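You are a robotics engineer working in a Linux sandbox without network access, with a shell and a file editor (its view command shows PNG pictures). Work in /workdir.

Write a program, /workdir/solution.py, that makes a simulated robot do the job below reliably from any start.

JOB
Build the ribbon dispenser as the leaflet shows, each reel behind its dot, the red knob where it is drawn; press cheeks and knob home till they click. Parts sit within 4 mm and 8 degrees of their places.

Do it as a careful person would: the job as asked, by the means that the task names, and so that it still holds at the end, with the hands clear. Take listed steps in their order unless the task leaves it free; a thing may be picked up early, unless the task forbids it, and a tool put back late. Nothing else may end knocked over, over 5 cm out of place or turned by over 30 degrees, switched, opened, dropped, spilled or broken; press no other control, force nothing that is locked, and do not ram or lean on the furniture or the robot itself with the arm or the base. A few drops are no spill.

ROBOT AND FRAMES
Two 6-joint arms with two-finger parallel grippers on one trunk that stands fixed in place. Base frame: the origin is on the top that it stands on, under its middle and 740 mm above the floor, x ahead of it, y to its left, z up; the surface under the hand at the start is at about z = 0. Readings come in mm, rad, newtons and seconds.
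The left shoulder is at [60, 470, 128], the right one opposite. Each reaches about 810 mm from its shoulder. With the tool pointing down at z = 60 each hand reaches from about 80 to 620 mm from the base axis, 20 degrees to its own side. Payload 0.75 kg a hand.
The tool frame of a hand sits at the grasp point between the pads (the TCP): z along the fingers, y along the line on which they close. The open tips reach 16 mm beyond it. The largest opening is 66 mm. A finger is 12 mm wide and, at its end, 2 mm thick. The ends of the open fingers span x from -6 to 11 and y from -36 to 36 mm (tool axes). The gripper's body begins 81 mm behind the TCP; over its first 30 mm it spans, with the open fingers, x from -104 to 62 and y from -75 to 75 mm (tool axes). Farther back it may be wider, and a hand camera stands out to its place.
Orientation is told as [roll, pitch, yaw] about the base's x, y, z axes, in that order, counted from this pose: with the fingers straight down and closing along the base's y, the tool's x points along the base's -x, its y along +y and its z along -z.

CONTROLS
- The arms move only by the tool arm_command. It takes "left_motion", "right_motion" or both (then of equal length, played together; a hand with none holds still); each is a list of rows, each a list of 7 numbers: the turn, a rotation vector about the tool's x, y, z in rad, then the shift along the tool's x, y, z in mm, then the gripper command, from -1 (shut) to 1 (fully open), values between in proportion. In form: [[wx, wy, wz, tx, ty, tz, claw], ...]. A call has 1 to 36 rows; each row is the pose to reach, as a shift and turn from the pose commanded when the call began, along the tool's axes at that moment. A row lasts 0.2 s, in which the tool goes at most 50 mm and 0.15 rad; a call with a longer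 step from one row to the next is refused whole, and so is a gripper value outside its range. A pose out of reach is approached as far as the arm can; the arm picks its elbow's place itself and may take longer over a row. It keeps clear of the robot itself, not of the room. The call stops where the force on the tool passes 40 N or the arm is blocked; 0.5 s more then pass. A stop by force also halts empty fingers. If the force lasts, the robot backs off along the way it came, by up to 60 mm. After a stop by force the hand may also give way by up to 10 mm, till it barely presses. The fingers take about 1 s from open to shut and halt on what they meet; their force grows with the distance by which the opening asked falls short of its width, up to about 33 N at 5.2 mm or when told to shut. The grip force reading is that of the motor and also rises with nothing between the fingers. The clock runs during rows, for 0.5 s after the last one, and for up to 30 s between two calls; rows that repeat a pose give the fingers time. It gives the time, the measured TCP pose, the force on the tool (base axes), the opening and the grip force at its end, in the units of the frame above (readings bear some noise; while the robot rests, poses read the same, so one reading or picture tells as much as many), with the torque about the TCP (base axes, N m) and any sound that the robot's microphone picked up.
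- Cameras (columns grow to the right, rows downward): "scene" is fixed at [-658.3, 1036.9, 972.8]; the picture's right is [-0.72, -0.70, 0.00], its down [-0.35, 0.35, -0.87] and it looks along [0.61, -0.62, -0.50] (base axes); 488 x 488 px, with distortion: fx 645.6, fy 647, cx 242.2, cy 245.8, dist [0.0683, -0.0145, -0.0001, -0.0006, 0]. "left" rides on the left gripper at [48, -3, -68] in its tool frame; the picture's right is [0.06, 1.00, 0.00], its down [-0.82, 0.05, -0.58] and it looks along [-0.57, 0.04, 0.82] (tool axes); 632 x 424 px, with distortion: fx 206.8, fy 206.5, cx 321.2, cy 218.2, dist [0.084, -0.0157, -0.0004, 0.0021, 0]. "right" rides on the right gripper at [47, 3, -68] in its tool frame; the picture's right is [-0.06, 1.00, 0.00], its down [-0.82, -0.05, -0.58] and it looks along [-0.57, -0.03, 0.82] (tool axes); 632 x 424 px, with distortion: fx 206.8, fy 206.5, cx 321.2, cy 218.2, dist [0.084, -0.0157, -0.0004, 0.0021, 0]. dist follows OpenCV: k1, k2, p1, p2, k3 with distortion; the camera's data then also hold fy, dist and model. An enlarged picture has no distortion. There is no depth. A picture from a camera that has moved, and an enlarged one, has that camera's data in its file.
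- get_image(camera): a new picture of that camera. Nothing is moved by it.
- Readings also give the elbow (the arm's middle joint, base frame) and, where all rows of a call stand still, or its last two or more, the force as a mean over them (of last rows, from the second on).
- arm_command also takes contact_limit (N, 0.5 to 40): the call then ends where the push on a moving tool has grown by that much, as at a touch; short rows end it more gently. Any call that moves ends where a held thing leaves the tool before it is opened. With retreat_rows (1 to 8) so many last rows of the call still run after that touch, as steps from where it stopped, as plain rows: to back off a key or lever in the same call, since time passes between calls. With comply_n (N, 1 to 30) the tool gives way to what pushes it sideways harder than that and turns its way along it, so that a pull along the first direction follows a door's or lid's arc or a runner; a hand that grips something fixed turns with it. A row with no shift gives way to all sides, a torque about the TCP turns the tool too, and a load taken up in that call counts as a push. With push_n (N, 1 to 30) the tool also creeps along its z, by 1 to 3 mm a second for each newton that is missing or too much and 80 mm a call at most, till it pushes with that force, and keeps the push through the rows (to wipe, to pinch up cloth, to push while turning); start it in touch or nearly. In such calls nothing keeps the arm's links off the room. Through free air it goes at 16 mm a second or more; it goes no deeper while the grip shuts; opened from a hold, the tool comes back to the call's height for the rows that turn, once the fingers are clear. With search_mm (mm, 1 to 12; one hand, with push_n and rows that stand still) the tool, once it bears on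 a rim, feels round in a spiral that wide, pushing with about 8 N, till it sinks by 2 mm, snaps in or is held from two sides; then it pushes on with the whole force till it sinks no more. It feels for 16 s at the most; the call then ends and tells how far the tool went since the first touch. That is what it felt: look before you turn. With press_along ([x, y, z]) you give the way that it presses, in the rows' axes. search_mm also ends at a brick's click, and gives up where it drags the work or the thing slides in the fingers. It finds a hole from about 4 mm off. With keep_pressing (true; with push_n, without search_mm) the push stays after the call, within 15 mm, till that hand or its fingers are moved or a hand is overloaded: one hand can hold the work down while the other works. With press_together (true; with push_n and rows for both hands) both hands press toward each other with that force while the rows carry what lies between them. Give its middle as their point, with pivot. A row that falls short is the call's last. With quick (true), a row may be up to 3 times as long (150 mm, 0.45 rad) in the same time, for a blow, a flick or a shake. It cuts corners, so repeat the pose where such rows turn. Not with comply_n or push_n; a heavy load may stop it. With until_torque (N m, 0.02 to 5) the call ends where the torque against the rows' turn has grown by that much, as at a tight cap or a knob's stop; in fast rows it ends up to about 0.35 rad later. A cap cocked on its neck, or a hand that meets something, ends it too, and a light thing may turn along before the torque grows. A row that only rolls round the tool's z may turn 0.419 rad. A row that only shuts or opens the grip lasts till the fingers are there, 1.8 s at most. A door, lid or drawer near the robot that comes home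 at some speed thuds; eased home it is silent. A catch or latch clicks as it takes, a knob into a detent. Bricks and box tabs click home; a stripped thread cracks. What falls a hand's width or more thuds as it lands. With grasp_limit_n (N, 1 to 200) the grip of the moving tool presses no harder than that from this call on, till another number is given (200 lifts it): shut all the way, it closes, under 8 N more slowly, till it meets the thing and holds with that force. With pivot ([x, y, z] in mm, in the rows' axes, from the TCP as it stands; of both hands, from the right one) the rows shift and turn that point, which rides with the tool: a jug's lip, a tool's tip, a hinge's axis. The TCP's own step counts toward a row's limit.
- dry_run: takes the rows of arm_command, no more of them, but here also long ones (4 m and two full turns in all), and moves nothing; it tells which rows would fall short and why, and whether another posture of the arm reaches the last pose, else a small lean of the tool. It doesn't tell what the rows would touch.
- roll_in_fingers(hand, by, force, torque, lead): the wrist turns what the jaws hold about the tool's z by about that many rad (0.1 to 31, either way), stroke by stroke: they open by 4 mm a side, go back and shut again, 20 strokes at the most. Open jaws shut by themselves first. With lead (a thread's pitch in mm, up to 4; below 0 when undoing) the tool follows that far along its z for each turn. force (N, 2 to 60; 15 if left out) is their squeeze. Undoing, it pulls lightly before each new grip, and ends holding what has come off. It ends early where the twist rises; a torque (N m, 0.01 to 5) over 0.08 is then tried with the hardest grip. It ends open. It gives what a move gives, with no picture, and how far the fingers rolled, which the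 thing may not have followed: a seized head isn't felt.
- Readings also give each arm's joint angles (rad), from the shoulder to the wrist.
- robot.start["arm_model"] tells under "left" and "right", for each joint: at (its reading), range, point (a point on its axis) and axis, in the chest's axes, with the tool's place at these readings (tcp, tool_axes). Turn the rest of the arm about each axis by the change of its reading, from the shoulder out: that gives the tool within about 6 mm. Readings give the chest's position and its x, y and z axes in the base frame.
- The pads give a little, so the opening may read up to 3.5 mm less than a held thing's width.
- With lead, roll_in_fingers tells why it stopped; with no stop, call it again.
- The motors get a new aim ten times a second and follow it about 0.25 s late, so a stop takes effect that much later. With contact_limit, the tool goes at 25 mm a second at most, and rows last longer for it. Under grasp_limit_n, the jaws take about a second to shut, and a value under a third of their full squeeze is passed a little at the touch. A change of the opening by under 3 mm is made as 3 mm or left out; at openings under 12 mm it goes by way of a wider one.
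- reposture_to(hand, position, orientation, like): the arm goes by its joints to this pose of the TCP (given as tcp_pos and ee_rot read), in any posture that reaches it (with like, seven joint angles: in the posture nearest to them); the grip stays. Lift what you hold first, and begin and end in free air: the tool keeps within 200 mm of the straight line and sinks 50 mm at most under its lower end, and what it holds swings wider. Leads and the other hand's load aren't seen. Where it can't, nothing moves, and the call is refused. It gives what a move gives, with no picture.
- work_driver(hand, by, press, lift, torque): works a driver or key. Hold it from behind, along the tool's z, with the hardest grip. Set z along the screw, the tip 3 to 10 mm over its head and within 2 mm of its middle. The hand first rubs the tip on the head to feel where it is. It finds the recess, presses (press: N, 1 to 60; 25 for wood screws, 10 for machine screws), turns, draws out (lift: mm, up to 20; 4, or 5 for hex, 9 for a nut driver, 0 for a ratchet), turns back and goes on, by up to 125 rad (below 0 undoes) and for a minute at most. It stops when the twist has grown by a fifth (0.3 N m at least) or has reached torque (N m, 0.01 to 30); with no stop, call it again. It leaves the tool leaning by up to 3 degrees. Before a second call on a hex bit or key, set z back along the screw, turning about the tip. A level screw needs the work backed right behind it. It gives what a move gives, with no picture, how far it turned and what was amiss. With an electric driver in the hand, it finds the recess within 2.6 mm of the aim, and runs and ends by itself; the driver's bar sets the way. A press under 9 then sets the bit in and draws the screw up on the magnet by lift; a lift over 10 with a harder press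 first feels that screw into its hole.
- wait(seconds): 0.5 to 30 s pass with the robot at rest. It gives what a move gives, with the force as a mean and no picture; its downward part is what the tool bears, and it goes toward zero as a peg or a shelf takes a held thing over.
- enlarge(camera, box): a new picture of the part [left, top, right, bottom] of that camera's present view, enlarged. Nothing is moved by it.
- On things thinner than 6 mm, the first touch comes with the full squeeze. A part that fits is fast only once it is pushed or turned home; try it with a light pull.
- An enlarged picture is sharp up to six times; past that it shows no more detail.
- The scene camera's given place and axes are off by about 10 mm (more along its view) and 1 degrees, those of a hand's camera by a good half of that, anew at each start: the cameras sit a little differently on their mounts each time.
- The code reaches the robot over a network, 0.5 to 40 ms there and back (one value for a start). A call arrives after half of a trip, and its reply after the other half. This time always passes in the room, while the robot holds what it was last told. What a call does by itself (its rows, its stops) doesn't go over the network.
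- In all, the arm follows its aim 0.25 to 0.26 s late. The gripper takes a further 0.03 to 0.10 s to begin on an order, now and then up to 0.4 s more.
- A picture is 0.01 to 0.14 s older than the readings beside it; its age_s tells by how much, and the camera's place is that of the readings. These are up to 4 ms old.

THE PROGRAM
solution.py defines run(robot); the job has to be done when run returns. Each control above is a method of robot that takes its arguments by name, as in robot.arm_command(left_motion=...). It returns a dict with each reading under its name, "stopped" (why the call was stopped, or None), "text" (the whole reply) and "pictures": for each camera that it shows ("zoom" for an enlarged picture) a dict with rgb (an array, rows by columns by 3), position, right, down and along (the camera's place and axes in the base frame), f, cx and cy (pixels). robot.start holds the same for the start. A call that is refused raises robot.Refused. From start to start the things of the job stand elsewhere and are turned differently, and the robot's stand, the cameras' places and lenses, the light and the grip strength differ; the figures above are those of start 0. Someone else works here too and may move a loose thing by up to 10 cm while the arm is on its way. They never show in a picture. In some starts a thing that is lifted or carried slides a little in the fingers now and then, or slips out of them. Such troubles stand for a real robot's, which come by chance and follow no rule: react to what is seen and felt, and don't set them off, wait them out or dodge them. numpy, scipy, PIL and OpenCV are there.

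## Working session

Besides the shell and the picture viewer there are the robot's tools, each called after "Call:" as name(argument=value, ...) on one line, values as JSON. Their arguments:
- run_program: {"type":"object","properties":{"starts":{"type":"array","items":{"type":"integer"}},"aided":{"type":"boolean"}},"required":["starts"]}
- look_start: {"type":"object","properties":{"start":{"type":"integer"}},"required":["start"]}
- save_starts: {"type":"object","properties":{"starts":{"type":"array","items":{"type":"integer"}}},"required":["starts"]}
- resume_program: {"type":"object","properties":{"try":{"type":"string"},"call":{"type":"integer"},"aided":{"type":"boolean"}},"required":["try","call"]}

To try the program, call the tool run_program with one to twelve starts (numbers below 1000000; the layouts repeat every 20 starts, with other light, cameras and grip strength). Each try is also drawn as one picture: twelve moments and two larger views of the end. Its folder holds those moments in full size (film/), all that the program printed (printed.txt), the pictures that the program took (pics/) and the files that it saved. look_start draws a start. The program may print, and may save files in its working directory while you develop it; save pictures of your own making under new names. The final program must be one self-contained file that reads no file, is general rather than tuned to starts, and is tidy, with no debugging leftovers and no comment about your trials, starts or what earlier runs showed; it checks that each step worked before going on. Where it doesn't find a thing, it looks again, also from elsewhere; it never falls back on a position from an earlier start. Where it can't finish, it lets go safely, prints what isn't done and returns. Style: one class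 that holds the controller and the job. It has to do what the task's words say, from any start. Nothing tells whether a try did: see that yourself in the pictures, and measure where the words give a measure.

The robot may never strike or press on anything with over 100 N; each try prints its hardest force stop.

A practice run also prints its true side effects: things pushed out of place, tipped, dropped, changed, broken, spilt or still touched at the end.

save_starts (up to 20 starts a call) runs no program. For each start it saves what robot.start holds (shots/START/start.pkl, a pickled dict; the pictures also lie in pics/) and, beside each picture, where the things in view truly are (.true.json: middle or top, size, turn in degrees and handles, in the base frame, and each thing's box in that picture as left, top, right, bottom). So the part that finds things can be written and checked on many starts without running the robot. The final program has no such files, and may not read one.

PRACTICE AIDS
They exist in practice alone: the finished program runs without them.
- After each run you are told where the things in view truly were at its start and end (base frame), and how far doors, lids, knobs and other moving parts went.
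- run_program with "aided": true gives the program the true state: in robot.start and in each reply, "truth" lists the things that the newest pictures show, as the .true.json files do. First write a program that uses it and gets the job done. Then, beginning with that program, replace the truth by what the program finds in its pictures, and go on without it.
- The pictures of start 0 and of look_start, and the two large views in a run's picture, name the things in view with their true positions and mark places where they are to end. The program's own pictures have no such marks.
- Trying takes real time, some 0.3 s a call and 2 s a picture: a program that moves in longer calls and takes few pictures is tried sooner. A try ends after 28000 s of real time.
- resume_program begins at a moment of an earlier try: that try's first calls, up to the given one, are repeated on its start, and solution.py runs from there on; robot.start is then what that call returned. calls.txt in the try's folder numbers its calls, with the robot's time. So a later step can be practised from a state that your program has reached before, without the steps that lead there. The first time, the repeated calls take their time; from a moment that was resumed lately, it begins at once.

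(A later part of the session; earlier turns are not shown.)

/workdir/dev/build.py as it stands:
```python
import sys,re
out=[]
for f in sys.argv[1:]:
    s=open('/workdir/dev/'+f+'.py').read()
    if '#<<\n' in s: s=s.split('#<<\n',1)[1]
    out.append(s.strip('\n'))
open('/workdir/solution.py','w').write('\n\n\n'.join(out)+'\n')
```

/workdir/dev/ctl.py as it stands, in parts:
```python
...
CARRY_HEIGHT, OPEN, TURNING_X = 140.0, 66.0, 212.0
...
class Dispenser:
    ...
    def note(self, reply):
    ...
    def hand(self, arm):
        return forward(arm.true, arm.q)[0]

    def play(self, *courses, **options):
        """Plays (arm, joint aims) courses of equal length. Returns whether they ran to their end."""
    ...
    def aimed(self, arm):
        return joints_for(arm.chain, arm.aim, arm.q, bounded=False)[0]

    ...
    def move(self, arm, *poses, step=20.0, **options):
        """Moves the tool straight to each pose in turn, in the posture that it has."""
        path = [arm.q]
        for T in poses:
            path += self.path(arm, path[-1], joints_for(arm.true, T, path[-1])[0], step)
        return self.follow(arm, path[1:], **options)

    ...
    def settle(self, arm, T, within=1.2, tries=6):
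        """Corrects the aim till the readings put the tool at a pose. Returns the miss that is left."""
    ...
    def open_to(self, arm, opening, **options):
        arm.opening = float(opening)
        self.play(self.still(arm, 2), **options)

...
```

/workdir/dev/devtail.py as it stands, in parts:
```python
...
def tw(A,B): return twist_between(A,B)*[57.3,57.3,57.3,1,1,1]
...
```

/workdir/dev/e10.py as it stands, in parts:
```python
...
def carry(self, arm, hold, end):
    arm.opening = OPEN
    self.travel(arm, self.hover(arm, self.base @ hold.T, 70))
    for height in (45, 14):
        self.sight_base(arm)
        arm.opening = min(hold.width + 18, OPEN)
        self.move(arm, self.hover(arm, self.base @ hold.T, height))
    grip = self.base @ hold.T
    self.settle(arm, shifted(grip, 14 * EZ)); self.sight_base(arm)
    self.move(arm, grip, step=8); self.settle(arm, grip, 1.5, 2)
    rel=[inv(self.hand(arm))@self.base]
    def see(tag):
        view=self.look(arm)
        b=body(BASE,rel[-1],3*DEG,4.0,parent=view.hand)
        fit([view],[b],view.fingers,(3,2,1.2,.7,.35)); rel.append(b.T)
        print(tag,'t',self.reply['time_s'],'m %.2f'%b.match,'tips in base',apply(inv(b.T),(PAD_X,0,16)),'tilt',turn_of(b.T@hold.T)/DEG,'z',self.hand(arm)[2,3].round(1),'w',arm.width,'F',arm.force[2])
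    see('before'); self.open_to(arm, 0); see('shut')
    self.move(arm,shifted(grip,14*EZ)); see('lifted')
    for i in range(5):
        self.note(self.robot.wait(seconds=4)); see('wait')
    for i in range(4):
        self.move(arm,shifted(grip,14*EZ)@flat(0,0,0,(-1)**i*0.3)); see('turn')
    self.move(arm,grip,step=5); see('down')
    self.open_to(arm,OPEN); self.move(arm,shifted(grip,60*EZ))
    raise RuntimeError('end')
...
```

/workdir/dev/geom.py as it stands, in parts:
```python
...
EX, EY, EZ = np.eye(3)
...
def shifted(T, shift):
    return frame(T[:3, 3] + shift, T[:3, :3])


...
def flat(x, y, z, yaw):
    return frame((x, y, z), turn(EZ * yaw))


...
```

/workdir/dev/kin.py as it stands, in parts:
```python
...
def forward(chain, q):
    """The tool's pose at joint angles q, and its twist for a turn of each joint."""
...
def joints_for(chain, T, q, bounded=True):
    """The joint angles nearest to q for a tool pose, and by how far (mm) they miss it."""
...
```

Call:
run_program(starts=[50,59,56], aided=true)

```text
start 50: the program ran to its end; ended at 143 s after 71 calls; force stops 0; side effects: none; picture: runs/025_start50/film.png
truly, at the start (base frame, mm): dispenser base middle [240.0, -81.0, 14.0], turned 102.0 degrees; satin reel middle [421.0, -318.0, 36.0], turned -180.0 degrees; satin reel middle [421.0, -206.0, 36.0], turned -180.0 degrees; satin reel middle [421.0, -374.0, 36.0], turned -180.0 degrees; satin reel middle [421.0, -262.0, 36.0], turned -180.0 degrees; dispenser rod middle [384.0, 41.0, 27.0], turned 0.0 degrees; end cheek middle [463.0, 20.0, 39.0], turned -90.0 degrees; end cheek middle [463.0, -55.0, 39.0], turned -90.0 degrees; rod knob middle [483.0, 167.0, 19.0], turned -48.0 degrees; parts board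 middle [430.0, 40.0, 14.0], turned -90.0 degrees; reel rack middle [420.0, -290.0, 8.0], turned -90.0 degrees; dispenser leaflet middle [621.0, -256.0, 133.0], turned -92.0 degrees; teal t-shirt middle [330.0, 423.0, 36.0], its own corners (two of the hem, then the upper outer ends) [[335.0, 344.0, 5.0], [327.0, 416.0, 5.0], [429.0, 472.0, 5.0], [254.0, 368.0, 5.0]], the middle of its top edge [354.0, 507.0, 9.0], 20% lying open; washing tub middle [340.0, 420.0, 35.0], turned 0.0 degrees
truly, at the end (base frame, mm): dispenser base middle [241.0, -90.0, 14.0], turned 115.0 degrees; satin reel middle [421.0, -318.0, 36.0], turned -180.0 degrees; satin reel middle [421.0, -206.0, 36.0], turned -180.0 degrees; satin reel middle [421.0, -374.0, 36.0], turned -180.0 degrees; satin reel middle [421.0, -262.0, 36.0], turned -180.0 degrees; dispenser rod middle [384.0, 41.0, 27.0], turned 0.0 degrees; end cheek middle [463.0, 20.0, 39.0], turned -90.0 degrees; end cheek middle [463.0, -55.0, 39.0], turned -90.0 degrees; rod knob middle [483.0, 167.0, 19.0], turned -48.0 degrees; teal t-shirt middle [330.0, 423.0, 36.0], its own corners (two of the hem, then the upper outer ends) [[335.0, 344.0, 5.0], [327.0, 416.0, 5.0], [429.0, 472.0, 5.0], [254.0, 368.0, 5.0]], the middle of its top edge [354.0, 507.0, 9.0], 20% lying open; washing tub middle [340.0, 420.0, 35.0], turned 0.0 degrees; parts board middle [430.0, 40.0, 14.0], turned -90.0 degrees; reel rack middle [420.0, -290.0, 8.0], turned -90.0 degrees; dispenser leaflet middle [621.0, -256.0, 133.0], turned -92.0 degrees
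before t 93.8 m 0.90 tips in base [ 0.55  3.48 22.65] tilt [ 0.15 -0.12  0.01] z 38.5 w 66.0 F -0.3
shut t 95.5 m 0.91 tips in base [ 1.28  3.53 22.61] tilt [ 0.12 -0.33 -0.05] z 38.9 w 53.8 F 0.1
lifted t 96.9 m 0.91 tips in base [ 1.22  3.56 22.8 ] tilt [-0.02  1.22  0.03] z 39.7 w 53.8 F -12.1
wait t 101.4 m 0.91 tips in base [ 1.22  3.56 22.79] tilt [-0.01  1.23  0.02] z 39.7 w 53.8 F -11.8
wait t 106.0 m 0.91 tips in base [ 1.22  3.55 22.8 ] tilt [-0.04  1.24  0.02] z 39.7 w 53.8 F -10.7
wait t 110.6 m 0.91 tips in base [ 1.21  3.56 22.8 ] tilt [-0.03  1.24  0.03] z 39.7 w 53.8 F -10.4
wait t 115.1 m 0.91 tips in base [ 1.21  3.56 22.8 ] tilt [-0.03  1.24  0.03] z 39.7 w 53.8 F -11.5
wait t 119.7 m 0.90 tips in base [ 1.21  3.56 22.8 ] tilt [-0.02  1.24  0.03] z 39.7 w 53.8 F -11.2
turn t 122.3 m 0.95 tips in base [ 1.25  3.57 22.9 ] tilt [-0.03  1.48  0.01] z 39.7 w 53.8 F -12.0
turn t 126.1 m 0.92 tips in base [ 1.38  3.56 23.82] tilt [-0.98  1.    2.12] z 40.2 w 54.0 F -8.3
turn t 129.9 m 0.92 tips in base [ 3.28  3.56 25.2 ] tilt [-0.32  1.3  -3.37] z 41.3 w 54.4 F -8.1
turn t 133.8 m 0.92 tips in base [ 5.21  3.55 26.1 ] tilt [-1.16  0.58  3.16] z 42.4 w 54.2 F -7.6
down t 140.0 m 0.31 tips in base [ 5.93  2.9  22.7 ] tilt [ 3.92 -0.08 -2.1 ] z 40.7 w 56.4 F 6.3
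END end

start 59: the program ran to its end; ended at 150 s after 70 calls; force stops 0; side effects: none; picture: runs/025_start59/film.png
truly, at the start (base frame, mm): dispenser base middle [234.0, -258.0, 14.0], turned 2.0 degrees; satin reel middle [421.0, -318.0, 36.0], turned 180.0 degrees; satin reel middle [421.0, -206.0, 36.0], turned 180.0 degrees; satin reel middle [421.0, -374.0, 36.0], turned 180.0 degrees; satin reel middle [421.0, -262.0, 36.0], turned 180.0 degrees; dispenser rod middle [374.0, 33.0, 27.0], turned 0.0 degrees; end cheek middle [453.0, 12.0, 39.0], turned -90.0 degrees; end cheek middle [453.0, -63.0, 39.0], turned -90.0 degrees; rod knob middle [471.0, 135.0, 19.0], turned -29.0 degrees; parts board middle [420.0, 32.0, 14.0], turned -90.0 degrees; reel rack middle [420.0, -290.0, 8.0], turned -90.0 degrees; dispenser leaflet middle [623.0, -153.0, 133.0], turned -89.0 degrees; checked napkin middle [309.0, -734.0, 20.0], its own corners [[237.0, -685.0, 1.0], [278.0, -793.0, 1.0], [277.0, -770.0, 38.0], [365.0, -613.0, 3.0]], 22% lying open
truly, at the end (base frame, mm): dispenser base middle [230.0, -263.0, 14.0], turned 17.0 degrees; satin reel middle [421.0, -318.0, 36.0], turned 180.0 degrees; satin reel middle [421.0, -206.0, 36.0], turned 180.0 degrees; satin reel middle [421.0, -374.0, 36.0], turned 180.0 degrees; satin reel middle [421.0, -262.0, 36.0], turned 180.0 degrees; dispenser rod middle [374.0, 33.0, 27.0], turned 0.0 degrees; end cheek middle [453.0, 12.0, 39.0], turned -90.0 degrees; end cheek middle [453.0, -63.0, 39.0], turned -90.0 degrees; rod knob middle [471.0, 135.0, 19.0], turned -29.0 degrees; teal t-shirt middle [331.0, 423.0, 36.0], its own corners (two of the hem, then the upper outer ends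) [[335.0, 344.0, 5.0], [327.0, 416.0, 5.0], [429.0, 472.0, 5.0], [254.0, 368.0, 5.0]], the middle of its top edge [354.0, 507.0, 9.0], 20% lying open; reel rack middle [420.0, -290.0, 8.0], turned -90.0 degrees; washing tub middle [340.0, 420.0, 35.0], turned 0.0 degrees; parts board middle [420.0, 32.0, 14.0], turned -90.0 degrees; dispenser leaflet middle [623.0, -153.0, 133.0], turned -89.0 degrees
before t 99.6 m 0.96 tips in base [ 0.34  3.91 23.05] tilt [-0.07 -0.08  0.11] z 38.9 w 65.9 F -0.1
shut t 100.8 m 0.96 tips in base [ 0.69  3.38 22.83] tilt [-0.   -0.1   0.03] z 38.6 w 53.8 F 0.7
lifted t 102.5 m 0.96 tips in base [ 0.63  3.33 23.23] tilt [0.6  0.9  0.06] z 41.5 w 53.8 F -13.6
wait t 107.1 m 0.96 tips in base [ 0.68  3.33 23.24] tilt [0.62 0.89 0.07] z 42.3 w 53.8 F -12.5
wait t 111.7 m 0.96 tips in base [ 0.73  3.33 23.25] tilt [0.62 0.89 0.07] z 42.7 w 53.8 F -12.3
wait t 116.3 m 0.96 tips in base [ 0.78  3.33 23.27] tilt [0.63 0.89 0.07] z 43.2 w 53.8 F -13.2
wait t 120.9 m 0.96 tips in base [ 0.82  3.33 23.29] tilt [0.64 0.89 0.07] z 43.4 w 53.8 F -12.7
wait t 125.6 m 0.96 tips in base [ 0.85  3.33 23.3 ] tilt [0.64 0.89 0.08] z 43.7 w 53.8 F -13.1
turn t 128.2 m 0.97 tips in base [ 0.87  3.34 23.26] tilt [0.71 0.89 0.11] z 43.9 w 53.8 F -13.2
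turn t 132.0 m 0.95 tips in base [ 0.86  3.35 23.34] tilt [0.59 0.85 0.08] z 43.9 w 53.8 F -12.4
turn t 135.9 m 0.97 tips in base [ 0.9   3.35 23.24] tilt [0.72 0.9  0.12] z 43.9 w 53.8 F -13.6
turn t 139.7 m 0.95 tips in base [ 0.91  3.34 23.34] tilt [0.59 0.86 0.08] z 44.1 w 53.8 F -12.1
down t 146.2 m 0.29 tips in base [-1.18  1.17 20.74] tilt [ 6.91 -1.76 -1.27] z 38.7 w 58.1 F 8.1
END end

start 56: the program ran to its end; ended at 172 s after 75 calls; force stops 0; side effects: none; picture: runs/025_start56/film.png
truly, at the start (base frame, mm): dispenser base middle [224.0, -20.0, 14.0], turned 79.0 degrees; satin reel middle [421.0, -218.0, 36.0], turned 180.0 degrees; satin reel middle [421.0, -106.0, 36.0], turned 180.0 degrees; satin reel middle [421.0, -274.0, 36.0], turned 180.0 degrees; satin reel middle [421.0, -162.0, 36.0], turned 180.0 degrees; dispenser rod middle [384.0, 141.0, 27.0], turned 0.0 degrees; end cheek middle [463.0, 120.0, 39.0], turned -90.0 degrees; end cheek middle [463.0, 45.0, 39.0], turned -90.0 degrees; rod knob middle [461.0, 248.0, 19.0], turned 102.0 degrees; parts board middle [430.0, 140.0, 14.0], turned -90.0 degrees; reel rack middle [420.0, -190.0, 8.0], turned -90.0 degrees; dispenser leaflet middle [622.0, -45.0, 133.0], turned -93.0 degrees; teal t-shirt middle [331.0, 523.0, 36.0], its own corners (two of the hem, then the upper outer ends) [[335.0, 444.0, 5.0], [327.0, 516.0, 5.0], [429.0, 572.0, 5.0], [254.0, 468.0, 5.0]], the middle of its top edge [354.0, 607.0, 9.0], 20% lying open; washing tub middle [340.0, 520.0, 35.0], turned 0.0 degrees
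truly, at the end (base frame, mm): dispenser base middle [225.0, -15.0, 14.0], turned 81.0 degrees; satin reel middle [421.0, -218.0, 36.0], turned 180.0 degrees; satin reel middle [421.0, -106.0, 36.0], turned 180.0 degrees; satin reel middle [421.0, -274.0, 36.0], turned 180.0 degrees; satin reel middle [421.0, -162.0, 36.0], turned 180.0 degrees; dispenser rod middle [384.0, 141.0, 27.0], turned 0.0 degrees; end cheek middle [463.0, 120.0, 39.0], turned -90.0 degrees; end cheek middle [463.0, 45.0, 39.0], turned -90.0 degrees; rod knob middle [461.0, 248.0, 19.0], turned 102.0 degrees; parts board middle [430.0, 140.0, 14.0], turned -90.0 degrees; reel rack middle [420.0, -190.0, 8.0], turned -90.0 degrees; checked napkin middle [309.0, -634.0, 20.0], its own corners [[237.0, -585.0, 1.0], [278.0, -693.0, 1.0], [277.0, -670.0, 38.0], [365.0, -513.0, 3.0]], 22% lying open; dispenser leaflet middle [622.0, -45.0, 133.0], turned -93.0 degrees
before t 133.3 m 0.94 tips in base [-0.47  3.31 22.07] tilt [ 0.02 -0.09 -0.09] z 38.3 w 65.9 F -0.7
shut t 134.7 m 0.94 tips in base [-0.52  3.47 22.07] tilt [ 0.07 -0.12 -0.06] z 38.2 w 53.6 F 0.3
lifted t 136.2 m 0.94 tips in base [-0.43  3.46 22.2 ] tilt [ 0.21  0.96 -0.09] z 40.7 w 53.6 F -10.8
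wait t 140.9 m 0.94 tips in base [-0.39  3.45 22.19] tilt [ 0.24  0.95 -0.07] z 40.0 w 53.6 F -11.1
wait t 145.5 m 0.94 tips in base [-0.42  3.47 22.22] tilt [ 0.18  1.12 -0.1 ] z 39.5 w 53.6 F -10.7
wait t 150.1 m 0.94 tips in base [-0.4   3.47 22.25] tilt [ 0.18  1.37 -0.11] z 39.0 w 53.6 F -11.6
wait t 154.7 m 0.94 tips in base [-0.39  3.47 22.28] tilt [ 0.19  1.5  -0.12] z 38.9 w 53.6 F -9.3
wait t 159.3 m 0.94 tips in base [-0.39  3.46 22.28] tilt [ 0.19  1.51 -0.12] z 38.9 w 53.6 F -9.5
turn t 161.9 m 0.94 tips in base [-0.37  3.5  22.88] tilt [ 0.73  1.4  -0.8 ] z 39.6 w 53.6 F -10.0
turn t 165.8 m 0.92 tips in base [-1.45  3.4  24.89] tilt [0.31 1.31 3.13] z 41.0 w 54.4 F -5.8
turn t 169.6 m 0.95 tips in base [-0.88  3.48 25.6 ] tilt [ 0.76  1.11 -5.3 ] z 41.9 w 55.1 F -5.1
END a part has slipped from the fingers
```

```bash
cd /workdir/dev && python3 - <<'E'
s=open('e10.py').read()
a=s.index("    see('before')"); b=s.index("    self.open_to(arm,OPEN); self.move")
s=s[:a]+'''    def fz(tag):
        self.note(self.robot.wait(seconds=1)); print(tag,'z',self.hand(arm)[2,3].round(1),'aim',forward(arm.true,self.aimed(arm))[0][2,3].round(1),'F',arm.force)
    def raw(dz):
        self.play((arm,[joints_for(arm.true,shifted(forward(arm.true,self.aimed(arm))[0],dz*k/6*EZ),arm.q)[0] for k in range(1,7)]))
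    for dz in (20,20,-20,-20): raw(dz); fz('empty %d'%dz)
    self.move(arm, grip, step=8); self.settle(arm, grip, 1.5, 2)
    self.open_to(arm, 0); fz('shut')
    for dz in (10,10,10,10,-10,-10,-10,-10): raw(dz); fz('held %d'%dz)
    see('down')
'''+s[b:]
open('e11.py','w').write(s)
E
python3 build.py geom kin fit shapes find grips ctl job devtail e11
```

```text
(no output)
```

Call:
run_program(starts=[50,59], aided=true)

```text
start 50: the program ran to its end; ended at 133 s after 69 calls; force stops 0; side effects: none; picture: runs/026_start50/film.png
truly, at the start (base frame, mm): dispenser base middle [240.0, -81.0, 14.0], turned 102.0 degrees; satin reel middle [421.0, -318.0, 36.0], turned -180.0 degrees; satin reel middle [421.0, -206.0, 36.0], turned -180.0 degrees; satin reel middle [421.0, -374.0, 36.0], turned -180.0 degrees; satin reel middle [421.0, -262.0, 36.0], turned -180.0 degrees; dispenser rod middle [384.0, 41.0, 27.0], turned 0.0 degrees; end cheek middle [463.0, 20.0, 39.0], turned -90.0 degrees; end cheek middle [463.0, -55.0, 39.0], turned -90.0 degrees; rod knob middle [483.0, 167.0, 19.0], turned -48.0 degrees; parts board middle [430.0, 40.0, 14.0], turned -90.0 degrees; reel rack middle [420.0, -290.0, 8.0], turned -90.0 degrees; dispenser leaflet middle [621.0, -256.0, 133.0], turned -92.0 degrees; teal t-shirt middle [330.0, 423.0, 36.0], its own corners (two of the hem, then the upper outer ends) [[335.0, 344.0, 5.0], [327.0, 416.0, 5.0], [429.0, 472.0, 5.0], [254.0, 368.0, 5.0]], the middle of its top edge [354.0, 507.0, 9.0], 20% lying open; washing tub middle [340.0, 420.0, 35.0], turned 0.0 degrees
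truly, at the end (base frame, mm): dispenser base middle [239.0, -83.0, 14.0], turned 102.0 degrees; satin reel middle [421.0, -318.0, 36.0], turned -180.0 degrees; satin reel middle [421.0, -206.0, 36.0], turned -180.0 degrees; satin reel middle [421.0, -374.0, 36.0], turned -180.0 degrees; satin reel middle [421.0, -262.0, 36.0], turned -180.0 degrees; dispenser rod middle [384.0, 41.0, 27.0], turned 0.0 degrees; end cheek middle [463.0, 20.0, 39.0], turned -90.0 degrees; end cheek middle [463.0, -55.0, 39.0], turned -90.0 degrees; rod knob middle [483.0, 167.0, 19.0], turned -48.0 degrees; teal t-shirt middle [330.0, 423.0, 36.0], its own corners (two of the hem, then the upper outer ends) [[335.0, 344.0, 5.0], [327.0, 416.0, 5.0], [429.0, 472.0, 5.0], [254.0, 368.0, 5.0]], the middle of its top edge [354.0, 507.0, 9.0], 20% lying open; washing tub middle [340.0, 420.0, 35.0], turned 0.0 degrees; parts board middle [430.0, 40.0, 14.0], turned -90.0 degrees; reel rack middle [420.0, -290.0, 8.0], turned -90.0 degrees; dispenser leaflet middle [621.0, -256.0, 133.0], turned -92.0 degrees
empty 20 z 48.6 aim 58.5 F [-0.3  0.3 -1. ]
empty 20 z 68.6 aim 78.5 F [ 0.4 -0.8 -0.9]
empty -20 z 62.3 aim 58.5 F [1.2 1.  1.3]
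empty -20 z 41.8 aim 38.5 F [0.3 1.  0.3]
shut z 37.8 aim 38.8 F [-0.3  0.2  2.2]
held 10 z 38.2 aim 48.8 F [  0.4   1.5 -10.1]
held 10 z 39.5 aim 58.8 F [  0.2   0.7 -13.2]
held 10 z 43.5 aim 68.8 F [  0.    0.9 -14.4]
held 10 z 52.8 aim 78.8 F [ -0.5   0.5 -14.6]
held -10 z 53.0 aim 68.8 F [  0.5   1.2 -13.1]
held -10 z 49.7 aim 58.8 F [  0.5   0.  -11. ]
held -10 z 42.3 aim 48.8 F [ -0.4   0.2 -10.9]
held -10 z 38.1 aim 38.8 F [-1.  -3.   6.4]
down t 129.7 m 0.89 tips in base [-1.19  3.56 21.99] tilt [-0.35  0.6   0.25] z 38.2 w 53.8 F 6.4
END end

start 59: the program ran to its end; ended at 145 s after 72 calls; force stops 0; side effects: none; picture: runs/026_start59/film.png
truly, at the start (base frame, mm): dispenser base middle [234.0, -258.0, 14.0], turned 2.0 degrees; satin reel middle [421.0, -318.0, 36.0], turned 180.0 degrees; satin reel middle [421.0, -206.0, 36.0], turned 180.0 degrees; satin reel middle [421.0, -374.0, 36.0], turned 180.0 degrees; satin reel middle [421.0, -262.0, 36.0], turned 180.0 degrees; dispenser rod middle [374.0, 33.0, 27.0], turned 0.0 degrees; end cheek middle [453.0, 12.0, 39.0], turned -90.0 degrees; end cheek middle [453.0, -63.0, 39.0], turned -90.0 degrees; rod knob middle [471.0, 135.0, 19.0], turned -29.0 degrees; parts board middle [420.0, 32.0, 14.0], turned -90.0 degrees; reel rack middle [420.0, -290.0, 8.0], turned -90.0 degrees; dispenser leaflet middle [623.0, -153.0, 133.0], turned -89.0 degrees; checked napkin middle [309.0, -734.0, 20.0], its own corners [[237.0, -685.0, 1.0], [278.0, -793.0, 1.0], [277.0, -770.0, 38.0], [365.0, -613.0, 3.0]], 22% lying open
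truly, at the end (base frame, mm): dispenser base middle [232.0, -259.0, 14.0], turned 1.0 degrees; satin reel middle [421.0, -318.0, 36.0], turned 180.0 degrees; satin reel middle [421.0, -206.0, 36.0], turned 180.0 degrees; satin reel middle [421.0, -374.0, 36.0], turned 180.0 degrees; satin reel middle [421.0, -262.0, 36.0], turned 180.0 degrees; dispenser rod middle [374.0, 33.0, 27.0], turned 0.0 degrees; end cheek middle [453.0, 12.0, 39.0], turned -90.0 degrees; end cheek middle [453.0, -63.0, 39.0], turned -90.0 degrees; rod knob middle [471.0, 135.0, 19.0], turned -29.0 degrees; teal t-shirt middle [331.0, 423.0, 36.0], its own corners (two of the hem, then the upper outer ends) [[335.0, 344.0, 5.0], [327.0, 416.0, 5.0], [429.0, 472.0, 5.0], [254.0, 368.0, 5.0]], the middle of its top edge [354.0, 507.0, 9.0], 20% lying open; reel rack middle [420.0, -290.0, 8.0], turned -90.0 degrees; washing tub middle [340.0, 420.0, 35.0], turned 0.0 degrees; parts board middle [420.0, 32.0, 14.0], turned -90.0 degrees; dispenser leaflet middle [623.0, -153.0, 133.0], turned -89.0 degrees
empty 20 z 53.5 aim 57.8 F [ 1.1  1.2 -1.9]
empty 20 z 72.7 aim 77.8 F [ 0.6 -0.2 -1. ]
empty -20 z 60.7 aim 57.8 F [-0.3 -0.1  0.8]
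empty -20 z 40.8 aim 37.8 F [-0.9  0.1  0. ]
shut z 38.1 aim 37.6 F [1.1 0.8 0.6]
held 10 z 39.0 aim 47.6 F [  0.1  -0.2 -13.3]
held 10 z 45.4 aim 57.6 F [  0.2  -0.4 -13.5]
held 10 z 54.8 aim 67.6 F [  0.2   0.9 -13.2]
held 10 z 64.9 aim 77.6 F [  0.    0.2 -13.9]
held -10 z 64.2 aim 67.6 F [  0.6   0.4 -11.4]
held -10 z 55.0 aim 57.6 F [ -0.7  -0.1 -11.4]
held -10 z 45.2 aim 47.6 F [ -0.2   0.2 -11.2]
held -10 z 39.3 aim 37.6 F [-3.  -1.8  8.3]
down t 141.3 m 0.96 tips in base [ 0.61  3.35 23.42] tilt [0.22 0.37 0.11] z 39.4 w 53.8 F 8.3
END end
```

```bash
cd /workdir/dev && python3 - <<'E'
s=open('e10.py').read()
s=s.replace("'F',arm.force[2])","'F',arm.force,'M',self.reply[arm.name+'_moment'],'lag',tw(self.goalT,self.hand(arm))[2:])")
a=s.index("    see('before')"); b=s.index("    self.open_to(arm,OPEN); self.move")
s=s[:a]+'''    self.open_to(arm, 0); self.goalT=grip; see('shut')
    for dz in (-1,4):
        for yaw,dy in ((0,40),(0,0),(0.6,0),(-0.3,0),(0.6,0),(0,0)):
            self.goalT=shifted(grip,(0,dy,dz))@flat(0,0,0,yaw)
            self.move(arm,self.goalT,step=14); see('dz %d yaw %.1f dy %d'%(dz,yaw,dy))
'''+s[b:]
s=s.replace("'t',self.reply['time_s'],'m %.2f'%b.match,'tips in base'","'tips'")
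open('e12.py','w').write(s)
E
python3 build.py geom kin fit shapes find grips ctl job devtail e12
```

```text
(no output)
```

Call:
run_program(starts=[50,56], aided=true)

```text
start 50: the program ran to its end; ended at 149 s after 71 calls; force stops 0; side effects: none; picture: runs/027_start50/film.png
truly, at the start (base frame, mm): dispenser base middle [240.0, -81.0, 14.0], turned 102.0 degrees; satin reel middle [421.0, -318.0, 36.0], turned -180.0 degrees; satin reel middle [421.0, -206.0, 36.0], turned -180.0 degrees; satin reel middle [421.0, -374.0, 36.0], turned -180.0 degrees; satin reel middle [421.0, -262.0, 36.0], turned -180.0 degrees; dispenser rod middle [384.0, 41.0, 27.0], turned 0.0 degrees; end cheek middle [463.0, 20.0, 39.0], turned -90.0 degrees; end cheek middle [463.0, -55.0, 39.0], turned -90.0 degrees; rod knob middle [483.0, 167.0, 19.0], turned -48.0 degrees; parts board middle [430.0, 40.0, 14.0], turned -90.0 degrees; reel rack middle [420.0, -290.0, 8.0], turned -90.0 degrees; dispenser leaflet middle [621.0, -256.0, 133.0], turned -92.0 degrees; teal t-shirt middle [330.0, 423.0, 36.0], its own corners (two of the hem, then the upper outer ends) [[335.0, 344.0, 5.0], [327.0, 416.0, 5.0], [429.0, 472.0, 5.0], [254.0, 368.0, 5.0]], the middle of its top edge [354.0, 507.0, 9.0], 20% lying open; washing tub middle [340.0, 420.0, 35.0], turned 0.0 degrees
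truly, at the end (base frame, mm): dispenser base middle [243.0, -91.0, 14.0], turned 89.0 degrees; satin reel middle [421.0, -318.0, 36.0], turned -180.0 degrees; satin reel middle [421.0, -206.0, 36.0], turned -180.0 degrees; satin reel middle [421.0, -374.0, 36.0], turned -180.0 degrees; satin reel middle [421.0, -262.0, 36.0], turned -180.0 degrees; dispenser rod middle [384.0, 41.0, 27.0], turned 0.0 degrees; end cheek middle [463.0, 20.0, 39.0], turned -90.0 degrees; end cheek middle [463.0, -55.0, 39.0], turned -90.0 degrees; rod knob middle [483.0, 167.0, 19.0], turned -48.0 degrees; teal t-shirt middle [330.0, 423.0, 36.0], its own corners (two of the hem, then the upper outer ends) [[335.0, 344.0, 5.0], [327.0, 416.0, 5.0], [429.0, 472.0, 5.0], [254.0, 368.0, 5.0]], the middle of its top edge [354.0, 507.0, 9.0], 20% lying open; washing tub middle [340.0, 420.0, 35.0], turned 0.0 degrees; parts board middle [430.0, 40.0, 14.0], turned -90.0 degrees; reel rack middle [420.0, -290.0, 8.0], turned -90.0 degrees; dispenser leaflet middle [621.0, -256.0, 133.0], turned -92.0 degrees
shut tips [ 0.65  3.54 22.41] tilt [ 0.16 -0.36 -0.08] z 38.6 w 53.8 F [ 1.4  1.2 -0.5] M [0.07, 0.45, 0.06] lag [-0.11 -0.32  0.53  1.03]
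dz -1 yaw 0.0 dy 40 tips [ 2.57  3.56 20.62] tilt [-0.44  1.4  -0.02] z 37.0 w 53.8 F [ -3.6 -13.8   4.7] M [0.15, -0.46, 0.02] lag [ -0.88   5.78 -10.94   0.43]
dz -1 yaw 0.0 dy 0 tips [ 2.31  3.53 20.63] tilt [ 0.32 -0.75  0.26] z 36.7 w 53.8 F [2.1 6.1 1.5] M [-0.17, 0.55, 0.06] lag [-0.05 -2.34  5.86  0.13]
dz -1 yaw 0.6 dy 0 tips [ 3.62  3.69 21.56] tilt [-1.78 -2.19 -7.15] z 38.5 w 55.6 F [ 0.7  6.  -0.1] M [-0.09, -0.44, 0.9] lag [ 6.45 -0.32  3.93  1.99]
dz -1 yaw -0.3 dy 0 tips [ 3.55  3.16 21.  ] tilt [-8.41 -1.82 -5.81] z 37.2 w 59.2 F [ 0.2 -0.1  2.6] M [0.39, -0.34, -0.89] lag [-2.93  2.7   0.49  0.65]
dz -1 yaw 0.6 dy 0 tips [ 5.98  3.71 21.83] tilt [-2.41 -2.09 -5.92] z 38.2 w 55.4 F [0.5 3.6 2.5] M [-0.22, -0.54, 0.82] lag [6.53 0.6  2.07 1.7 ]
dz -1 yaw 0.0 dy 0 tips [ 4.48  6.02 20.34] tilt [-7.59 -0.95 -5.55] z 37.0 w 57.4 F [-1.4  0.9  2.9] M [-0.04, -0.08, -1.07] lag [-3.29  1.73 -0.38  0.5 ]
dz 4 yaw 0.0 dy 40 tips [ 9.19  5.06 22.17] tilt [-4.81  0.71 -2.65] z 37.0 w 55.2 F [ 1.7 -5.4  0.3] M [-0.22, 0.17, -0.34] lag [-2.12  8.8  -8.96 -4.57]
dz 4 yaw 0.0 dy 0 tips [ 5.22  3.55 21.48] tilt [-0.15 -0.38  0.6 ] z 37.7 w 53.8 F [ 2.8  8.2 -5. ] M [-0.08, 0.16, -0.08] lag [-0.24 -2.42  4.41 -3.81]
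dz 4 yaw 0.6 dy 0 tips [ 4.8   3.69 21.5 ] tilt [-1.77 -1.57 -6.39] z 38.4 w 55.4 F [ 1.2  4.8 -4.6] M [-0.04, -0.3, 0.61] lag [ 5.96  0.48  0.79 -3.17]
dz 4 yaw -0.3 dy 0 tips [ 3.1   3.88 20.59] tilt [-7.01  0.36 -3.62] z 39.4 w 56.2 F [-0.3 -1.9  0.4] M [0.12, -0.27, -0.69] lag [-2.41  1.16 -2.95 -2.16]
dz 4 yaw 0.6 dy 0 tips [ 6.66  3.68 23.24] tilt [-2.75 -1.11 -7.81] z 39.4 w 56.0 F [ 0.6  1.9 -0.5] M [-0.16, -0.44, 0.74] lag [ 6.    1.36 -1.39 -2.13]
dz 4 yaw 0.0 dy 0 tips [ 4.64  4.08 21.72] tilt [-7.05 -0.18 -5.1 ] z 39.4 w 56.4 F [-0.9 -0.9 -1.5] M [0.18, -0.22, -0.75] lag [-2.72  2.34 -2.88 -2.11]
END end

start 56: the program ran to its end; ended at 198 s after 83 calls; force stops 0; side effects: none; picture: runs/027_start56/film.png
truly, at the start (base frame, mm): dispenser base middle [224.0, -20.0, 14.0], turned 79.0 degrees; satin reel middle [421.0, -218.0, 36.0], turned 180.0 degrees; satin reel middle [421.0, -106.0, 36.0], turned 180.0 degrees; satin reel middle [421.0, -274.0, 36.0], turned 180.0 degrees; satin reel middle [421.0, -162.0, 36.0], turned 180.0 degrees; dispenser rod middle [384.0, 141.0, 27.0], turned 0.0 degrees; end cheek middle [463.0, 120.0, 39.0], turned -90.0 degrees; end cheek middle [463.0, 45.0, 39.0], turned -90.0 degrees; rod knob middle [461.0, 248.0, 19.0], turned 102.0 degrees; parts board middle [430.0, 140.0, 14.0], turned -90.0 degrees; reel rack middle [420.0, -190.0, 8.0], turned -90.0 degrees; dispenser leaflet middle [622.0, -45.0, 133.0], turned -93.0 degrees; teal t-shirt middle [331.0, 523.0, 36.0], its own corners (two of the hem, then the upper outer ends) [[335.0, 444.0, 5.0], [327.0, 516.0, 5.0], [429.0, 572.0, 5.0], [254.0, 468.0, 5.0]], the middle of its top edge [354.0, 607.0, 9.0], 20% lying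 open; washing tub middle [340.0, 520.0, 35.0], turned 0.0 degrees
truly, at the end (base frame, mm): dispenser base middle [230.0, -6.0, 14.0], turned 71.0 degrees; satin reel middle [421.0, -218.0, 36.0], turned 180.0 degrees; satin reel middle [421.0, -106.0, 36.0], turned 180.0 degrees; satin reel middle [421.0, -274.0, 36.0], turned 180.0 degrees; satin reel middle [421.0, -162.0, 36.0], turned 180.0 degrees; dispenser rod middle [384.0, 141.0, 27.0], turned 0.0 degrees; end cheek middle [463.0, 120.0, 39.0], turned -90.0 degrees; end cheek middle [463.0, 45.0, 39.0], turned -90.0 degrees; rod knob middle [461.0, 248.0, 19.0], turned 102.0 degrees; parts board middle [430.0, 140.0, 14.0], turned -90.0 degrees; reel rack middle [420.0, -190.0, 8.0], turned -90.0 degrees; checked napkin middle [309.0, -634.0, 20.0], its own corners [[237.0, -585.0, 1.0], [278.0, -693.0, 1.0], [277.0, -670.0, 38.0], [365.0, -513.0, 3.0]], 22% lying open; dispenser leaflet middle [622.0, -45.0, 133.0], turned -93.0 degrees
shut tips [-1.63  3.47 21.65] tilt [ 0.04 -0.2  -0.12] z 37.9 w 53.6 F [ 0.8 -2.   1.5] M [0.12, 0.44, -0.04] lag [-0.11 -0.22 -1.4  -0.02]
dz -1 yaw 0.0 dy 40 tips [-0.03  3.4  22.04] tilt [-0.43 -1.35 -0.31] z 38.3 w 53.6 F [ 1.4 -8.6  1. ] M [0.11, 0.47, -0.04] lag [-0.64 -6.68 -9.71  1.38]
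dz -1 yaw 0.0 dy 0 tips [-1.55  3.45 20.61] tilt [ 0.42  1.19 -0.22] z 37.0 w 53.6 F [-4.3 12.3  2.8] M [-0.15, -0.39, 0.13] lag [0.2  0.38 6.51 0.09]
dz -1 yaw 0.6 dy 0 tips [-0.93  5.9  17.75] tilt [ 5.41  0.34 -3.61] z 36.8 w 59.2 F [ 0.   2.4 -0.1] M [0.2, 0.16, 0.91] lag [ 2.79  6.81  1.86 -0.04]
dz -1 yaw -0.3 dy 0 tips [-2.36  4.23 13.38] tilt [-1.11  2.96 -2.83] z 37.5 w 57.0 F [0.2 1.6 1.1] M [-0.03, 0.25, -0.71] lag [-1.89 -1.16 -0.84  0.66]
dz -1 yaw 0.6 dy 0 tips [-5.38  6.   17.48] tilt [ 5.07  0.61 -2.93] z 38.3 w 57.7 F [-1.8  3.1  2. ] M [-0.36, -0.19, 0.79] lag [2.23 4.52 0.91 1.38]
dz -1 yaw 0.0 dy 0 tips [-7.19  7.44 13.1 ] tilt [ 5.41  3.68 -0.97] z 37.2 w 58.1 F [ 0.3  0.3 -0.5] M [-0.02, -0.27, -0.69] lag [-2.    0.58 -1.78  0.31]
dz 4 yaw 0.0 dy 40 tips [-6.31  5.93 18.12] tilt [-0.84  1.34  0.65] z 38.0 w 54.0 F [ 1.8 -5.9 -3. ] M [0.02, 0.21, -0.34] lag [-1.33 -5.74 -5.43 -3.88]
dz 4 yaw 0.0 dy 0 tips [-9.76  3.5  20.88] tilt [ 0.66  1.6  -0.25] z 37.1 w 53.6 F [-2.9 10.1 -2.3] M [-0.05, -0.23, 0.15] lag [ 0.27  2.04  7.03 -4.78]
dz 4 yaw 0.6 dy 0 tips [-11.42   3.5   21.9 ] tilt [ 0.76  0.38 -5.38] z 38.1 w 55.1 F [0.4 0.6 0.1] M [0.43, 0.19, 0.51] lag [ 1.49  4.    3.54 -3.74]
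dz 4 yaw -0.3 dy 0 tips [-9.39  3.69 18.82] tilt [-3.74  1.62 -2.41] z 39.8 w 55.1 F [1.  1.5 1.9] M [-0.02, 0.43, -0.51] lag [-1.08  1.24  0.08 -2.12]
dz 4 yaw 0.6 dy 0 tips [-12.51   4.87  21.87] tilt [ 2.63  0.58 -6.5 ] z 40.8 w 57.0 F [-0.9 -0.6  2.3] M [0.31, 0.14, 0.75] lag [ 2.06  2.25  0.92 -1.09]
dz 4 yaw 0.0 dy 0 tips [-9.73  5.22 17.72] tilt [-5.16  2.05 -5.5 ] z 41.1 w 55.1 F [ 0.7  2.2 -0.1] M [0.05, -0.2, -0.89] lag [-2.22  0.71 -0.55 -0.74]
END end
```

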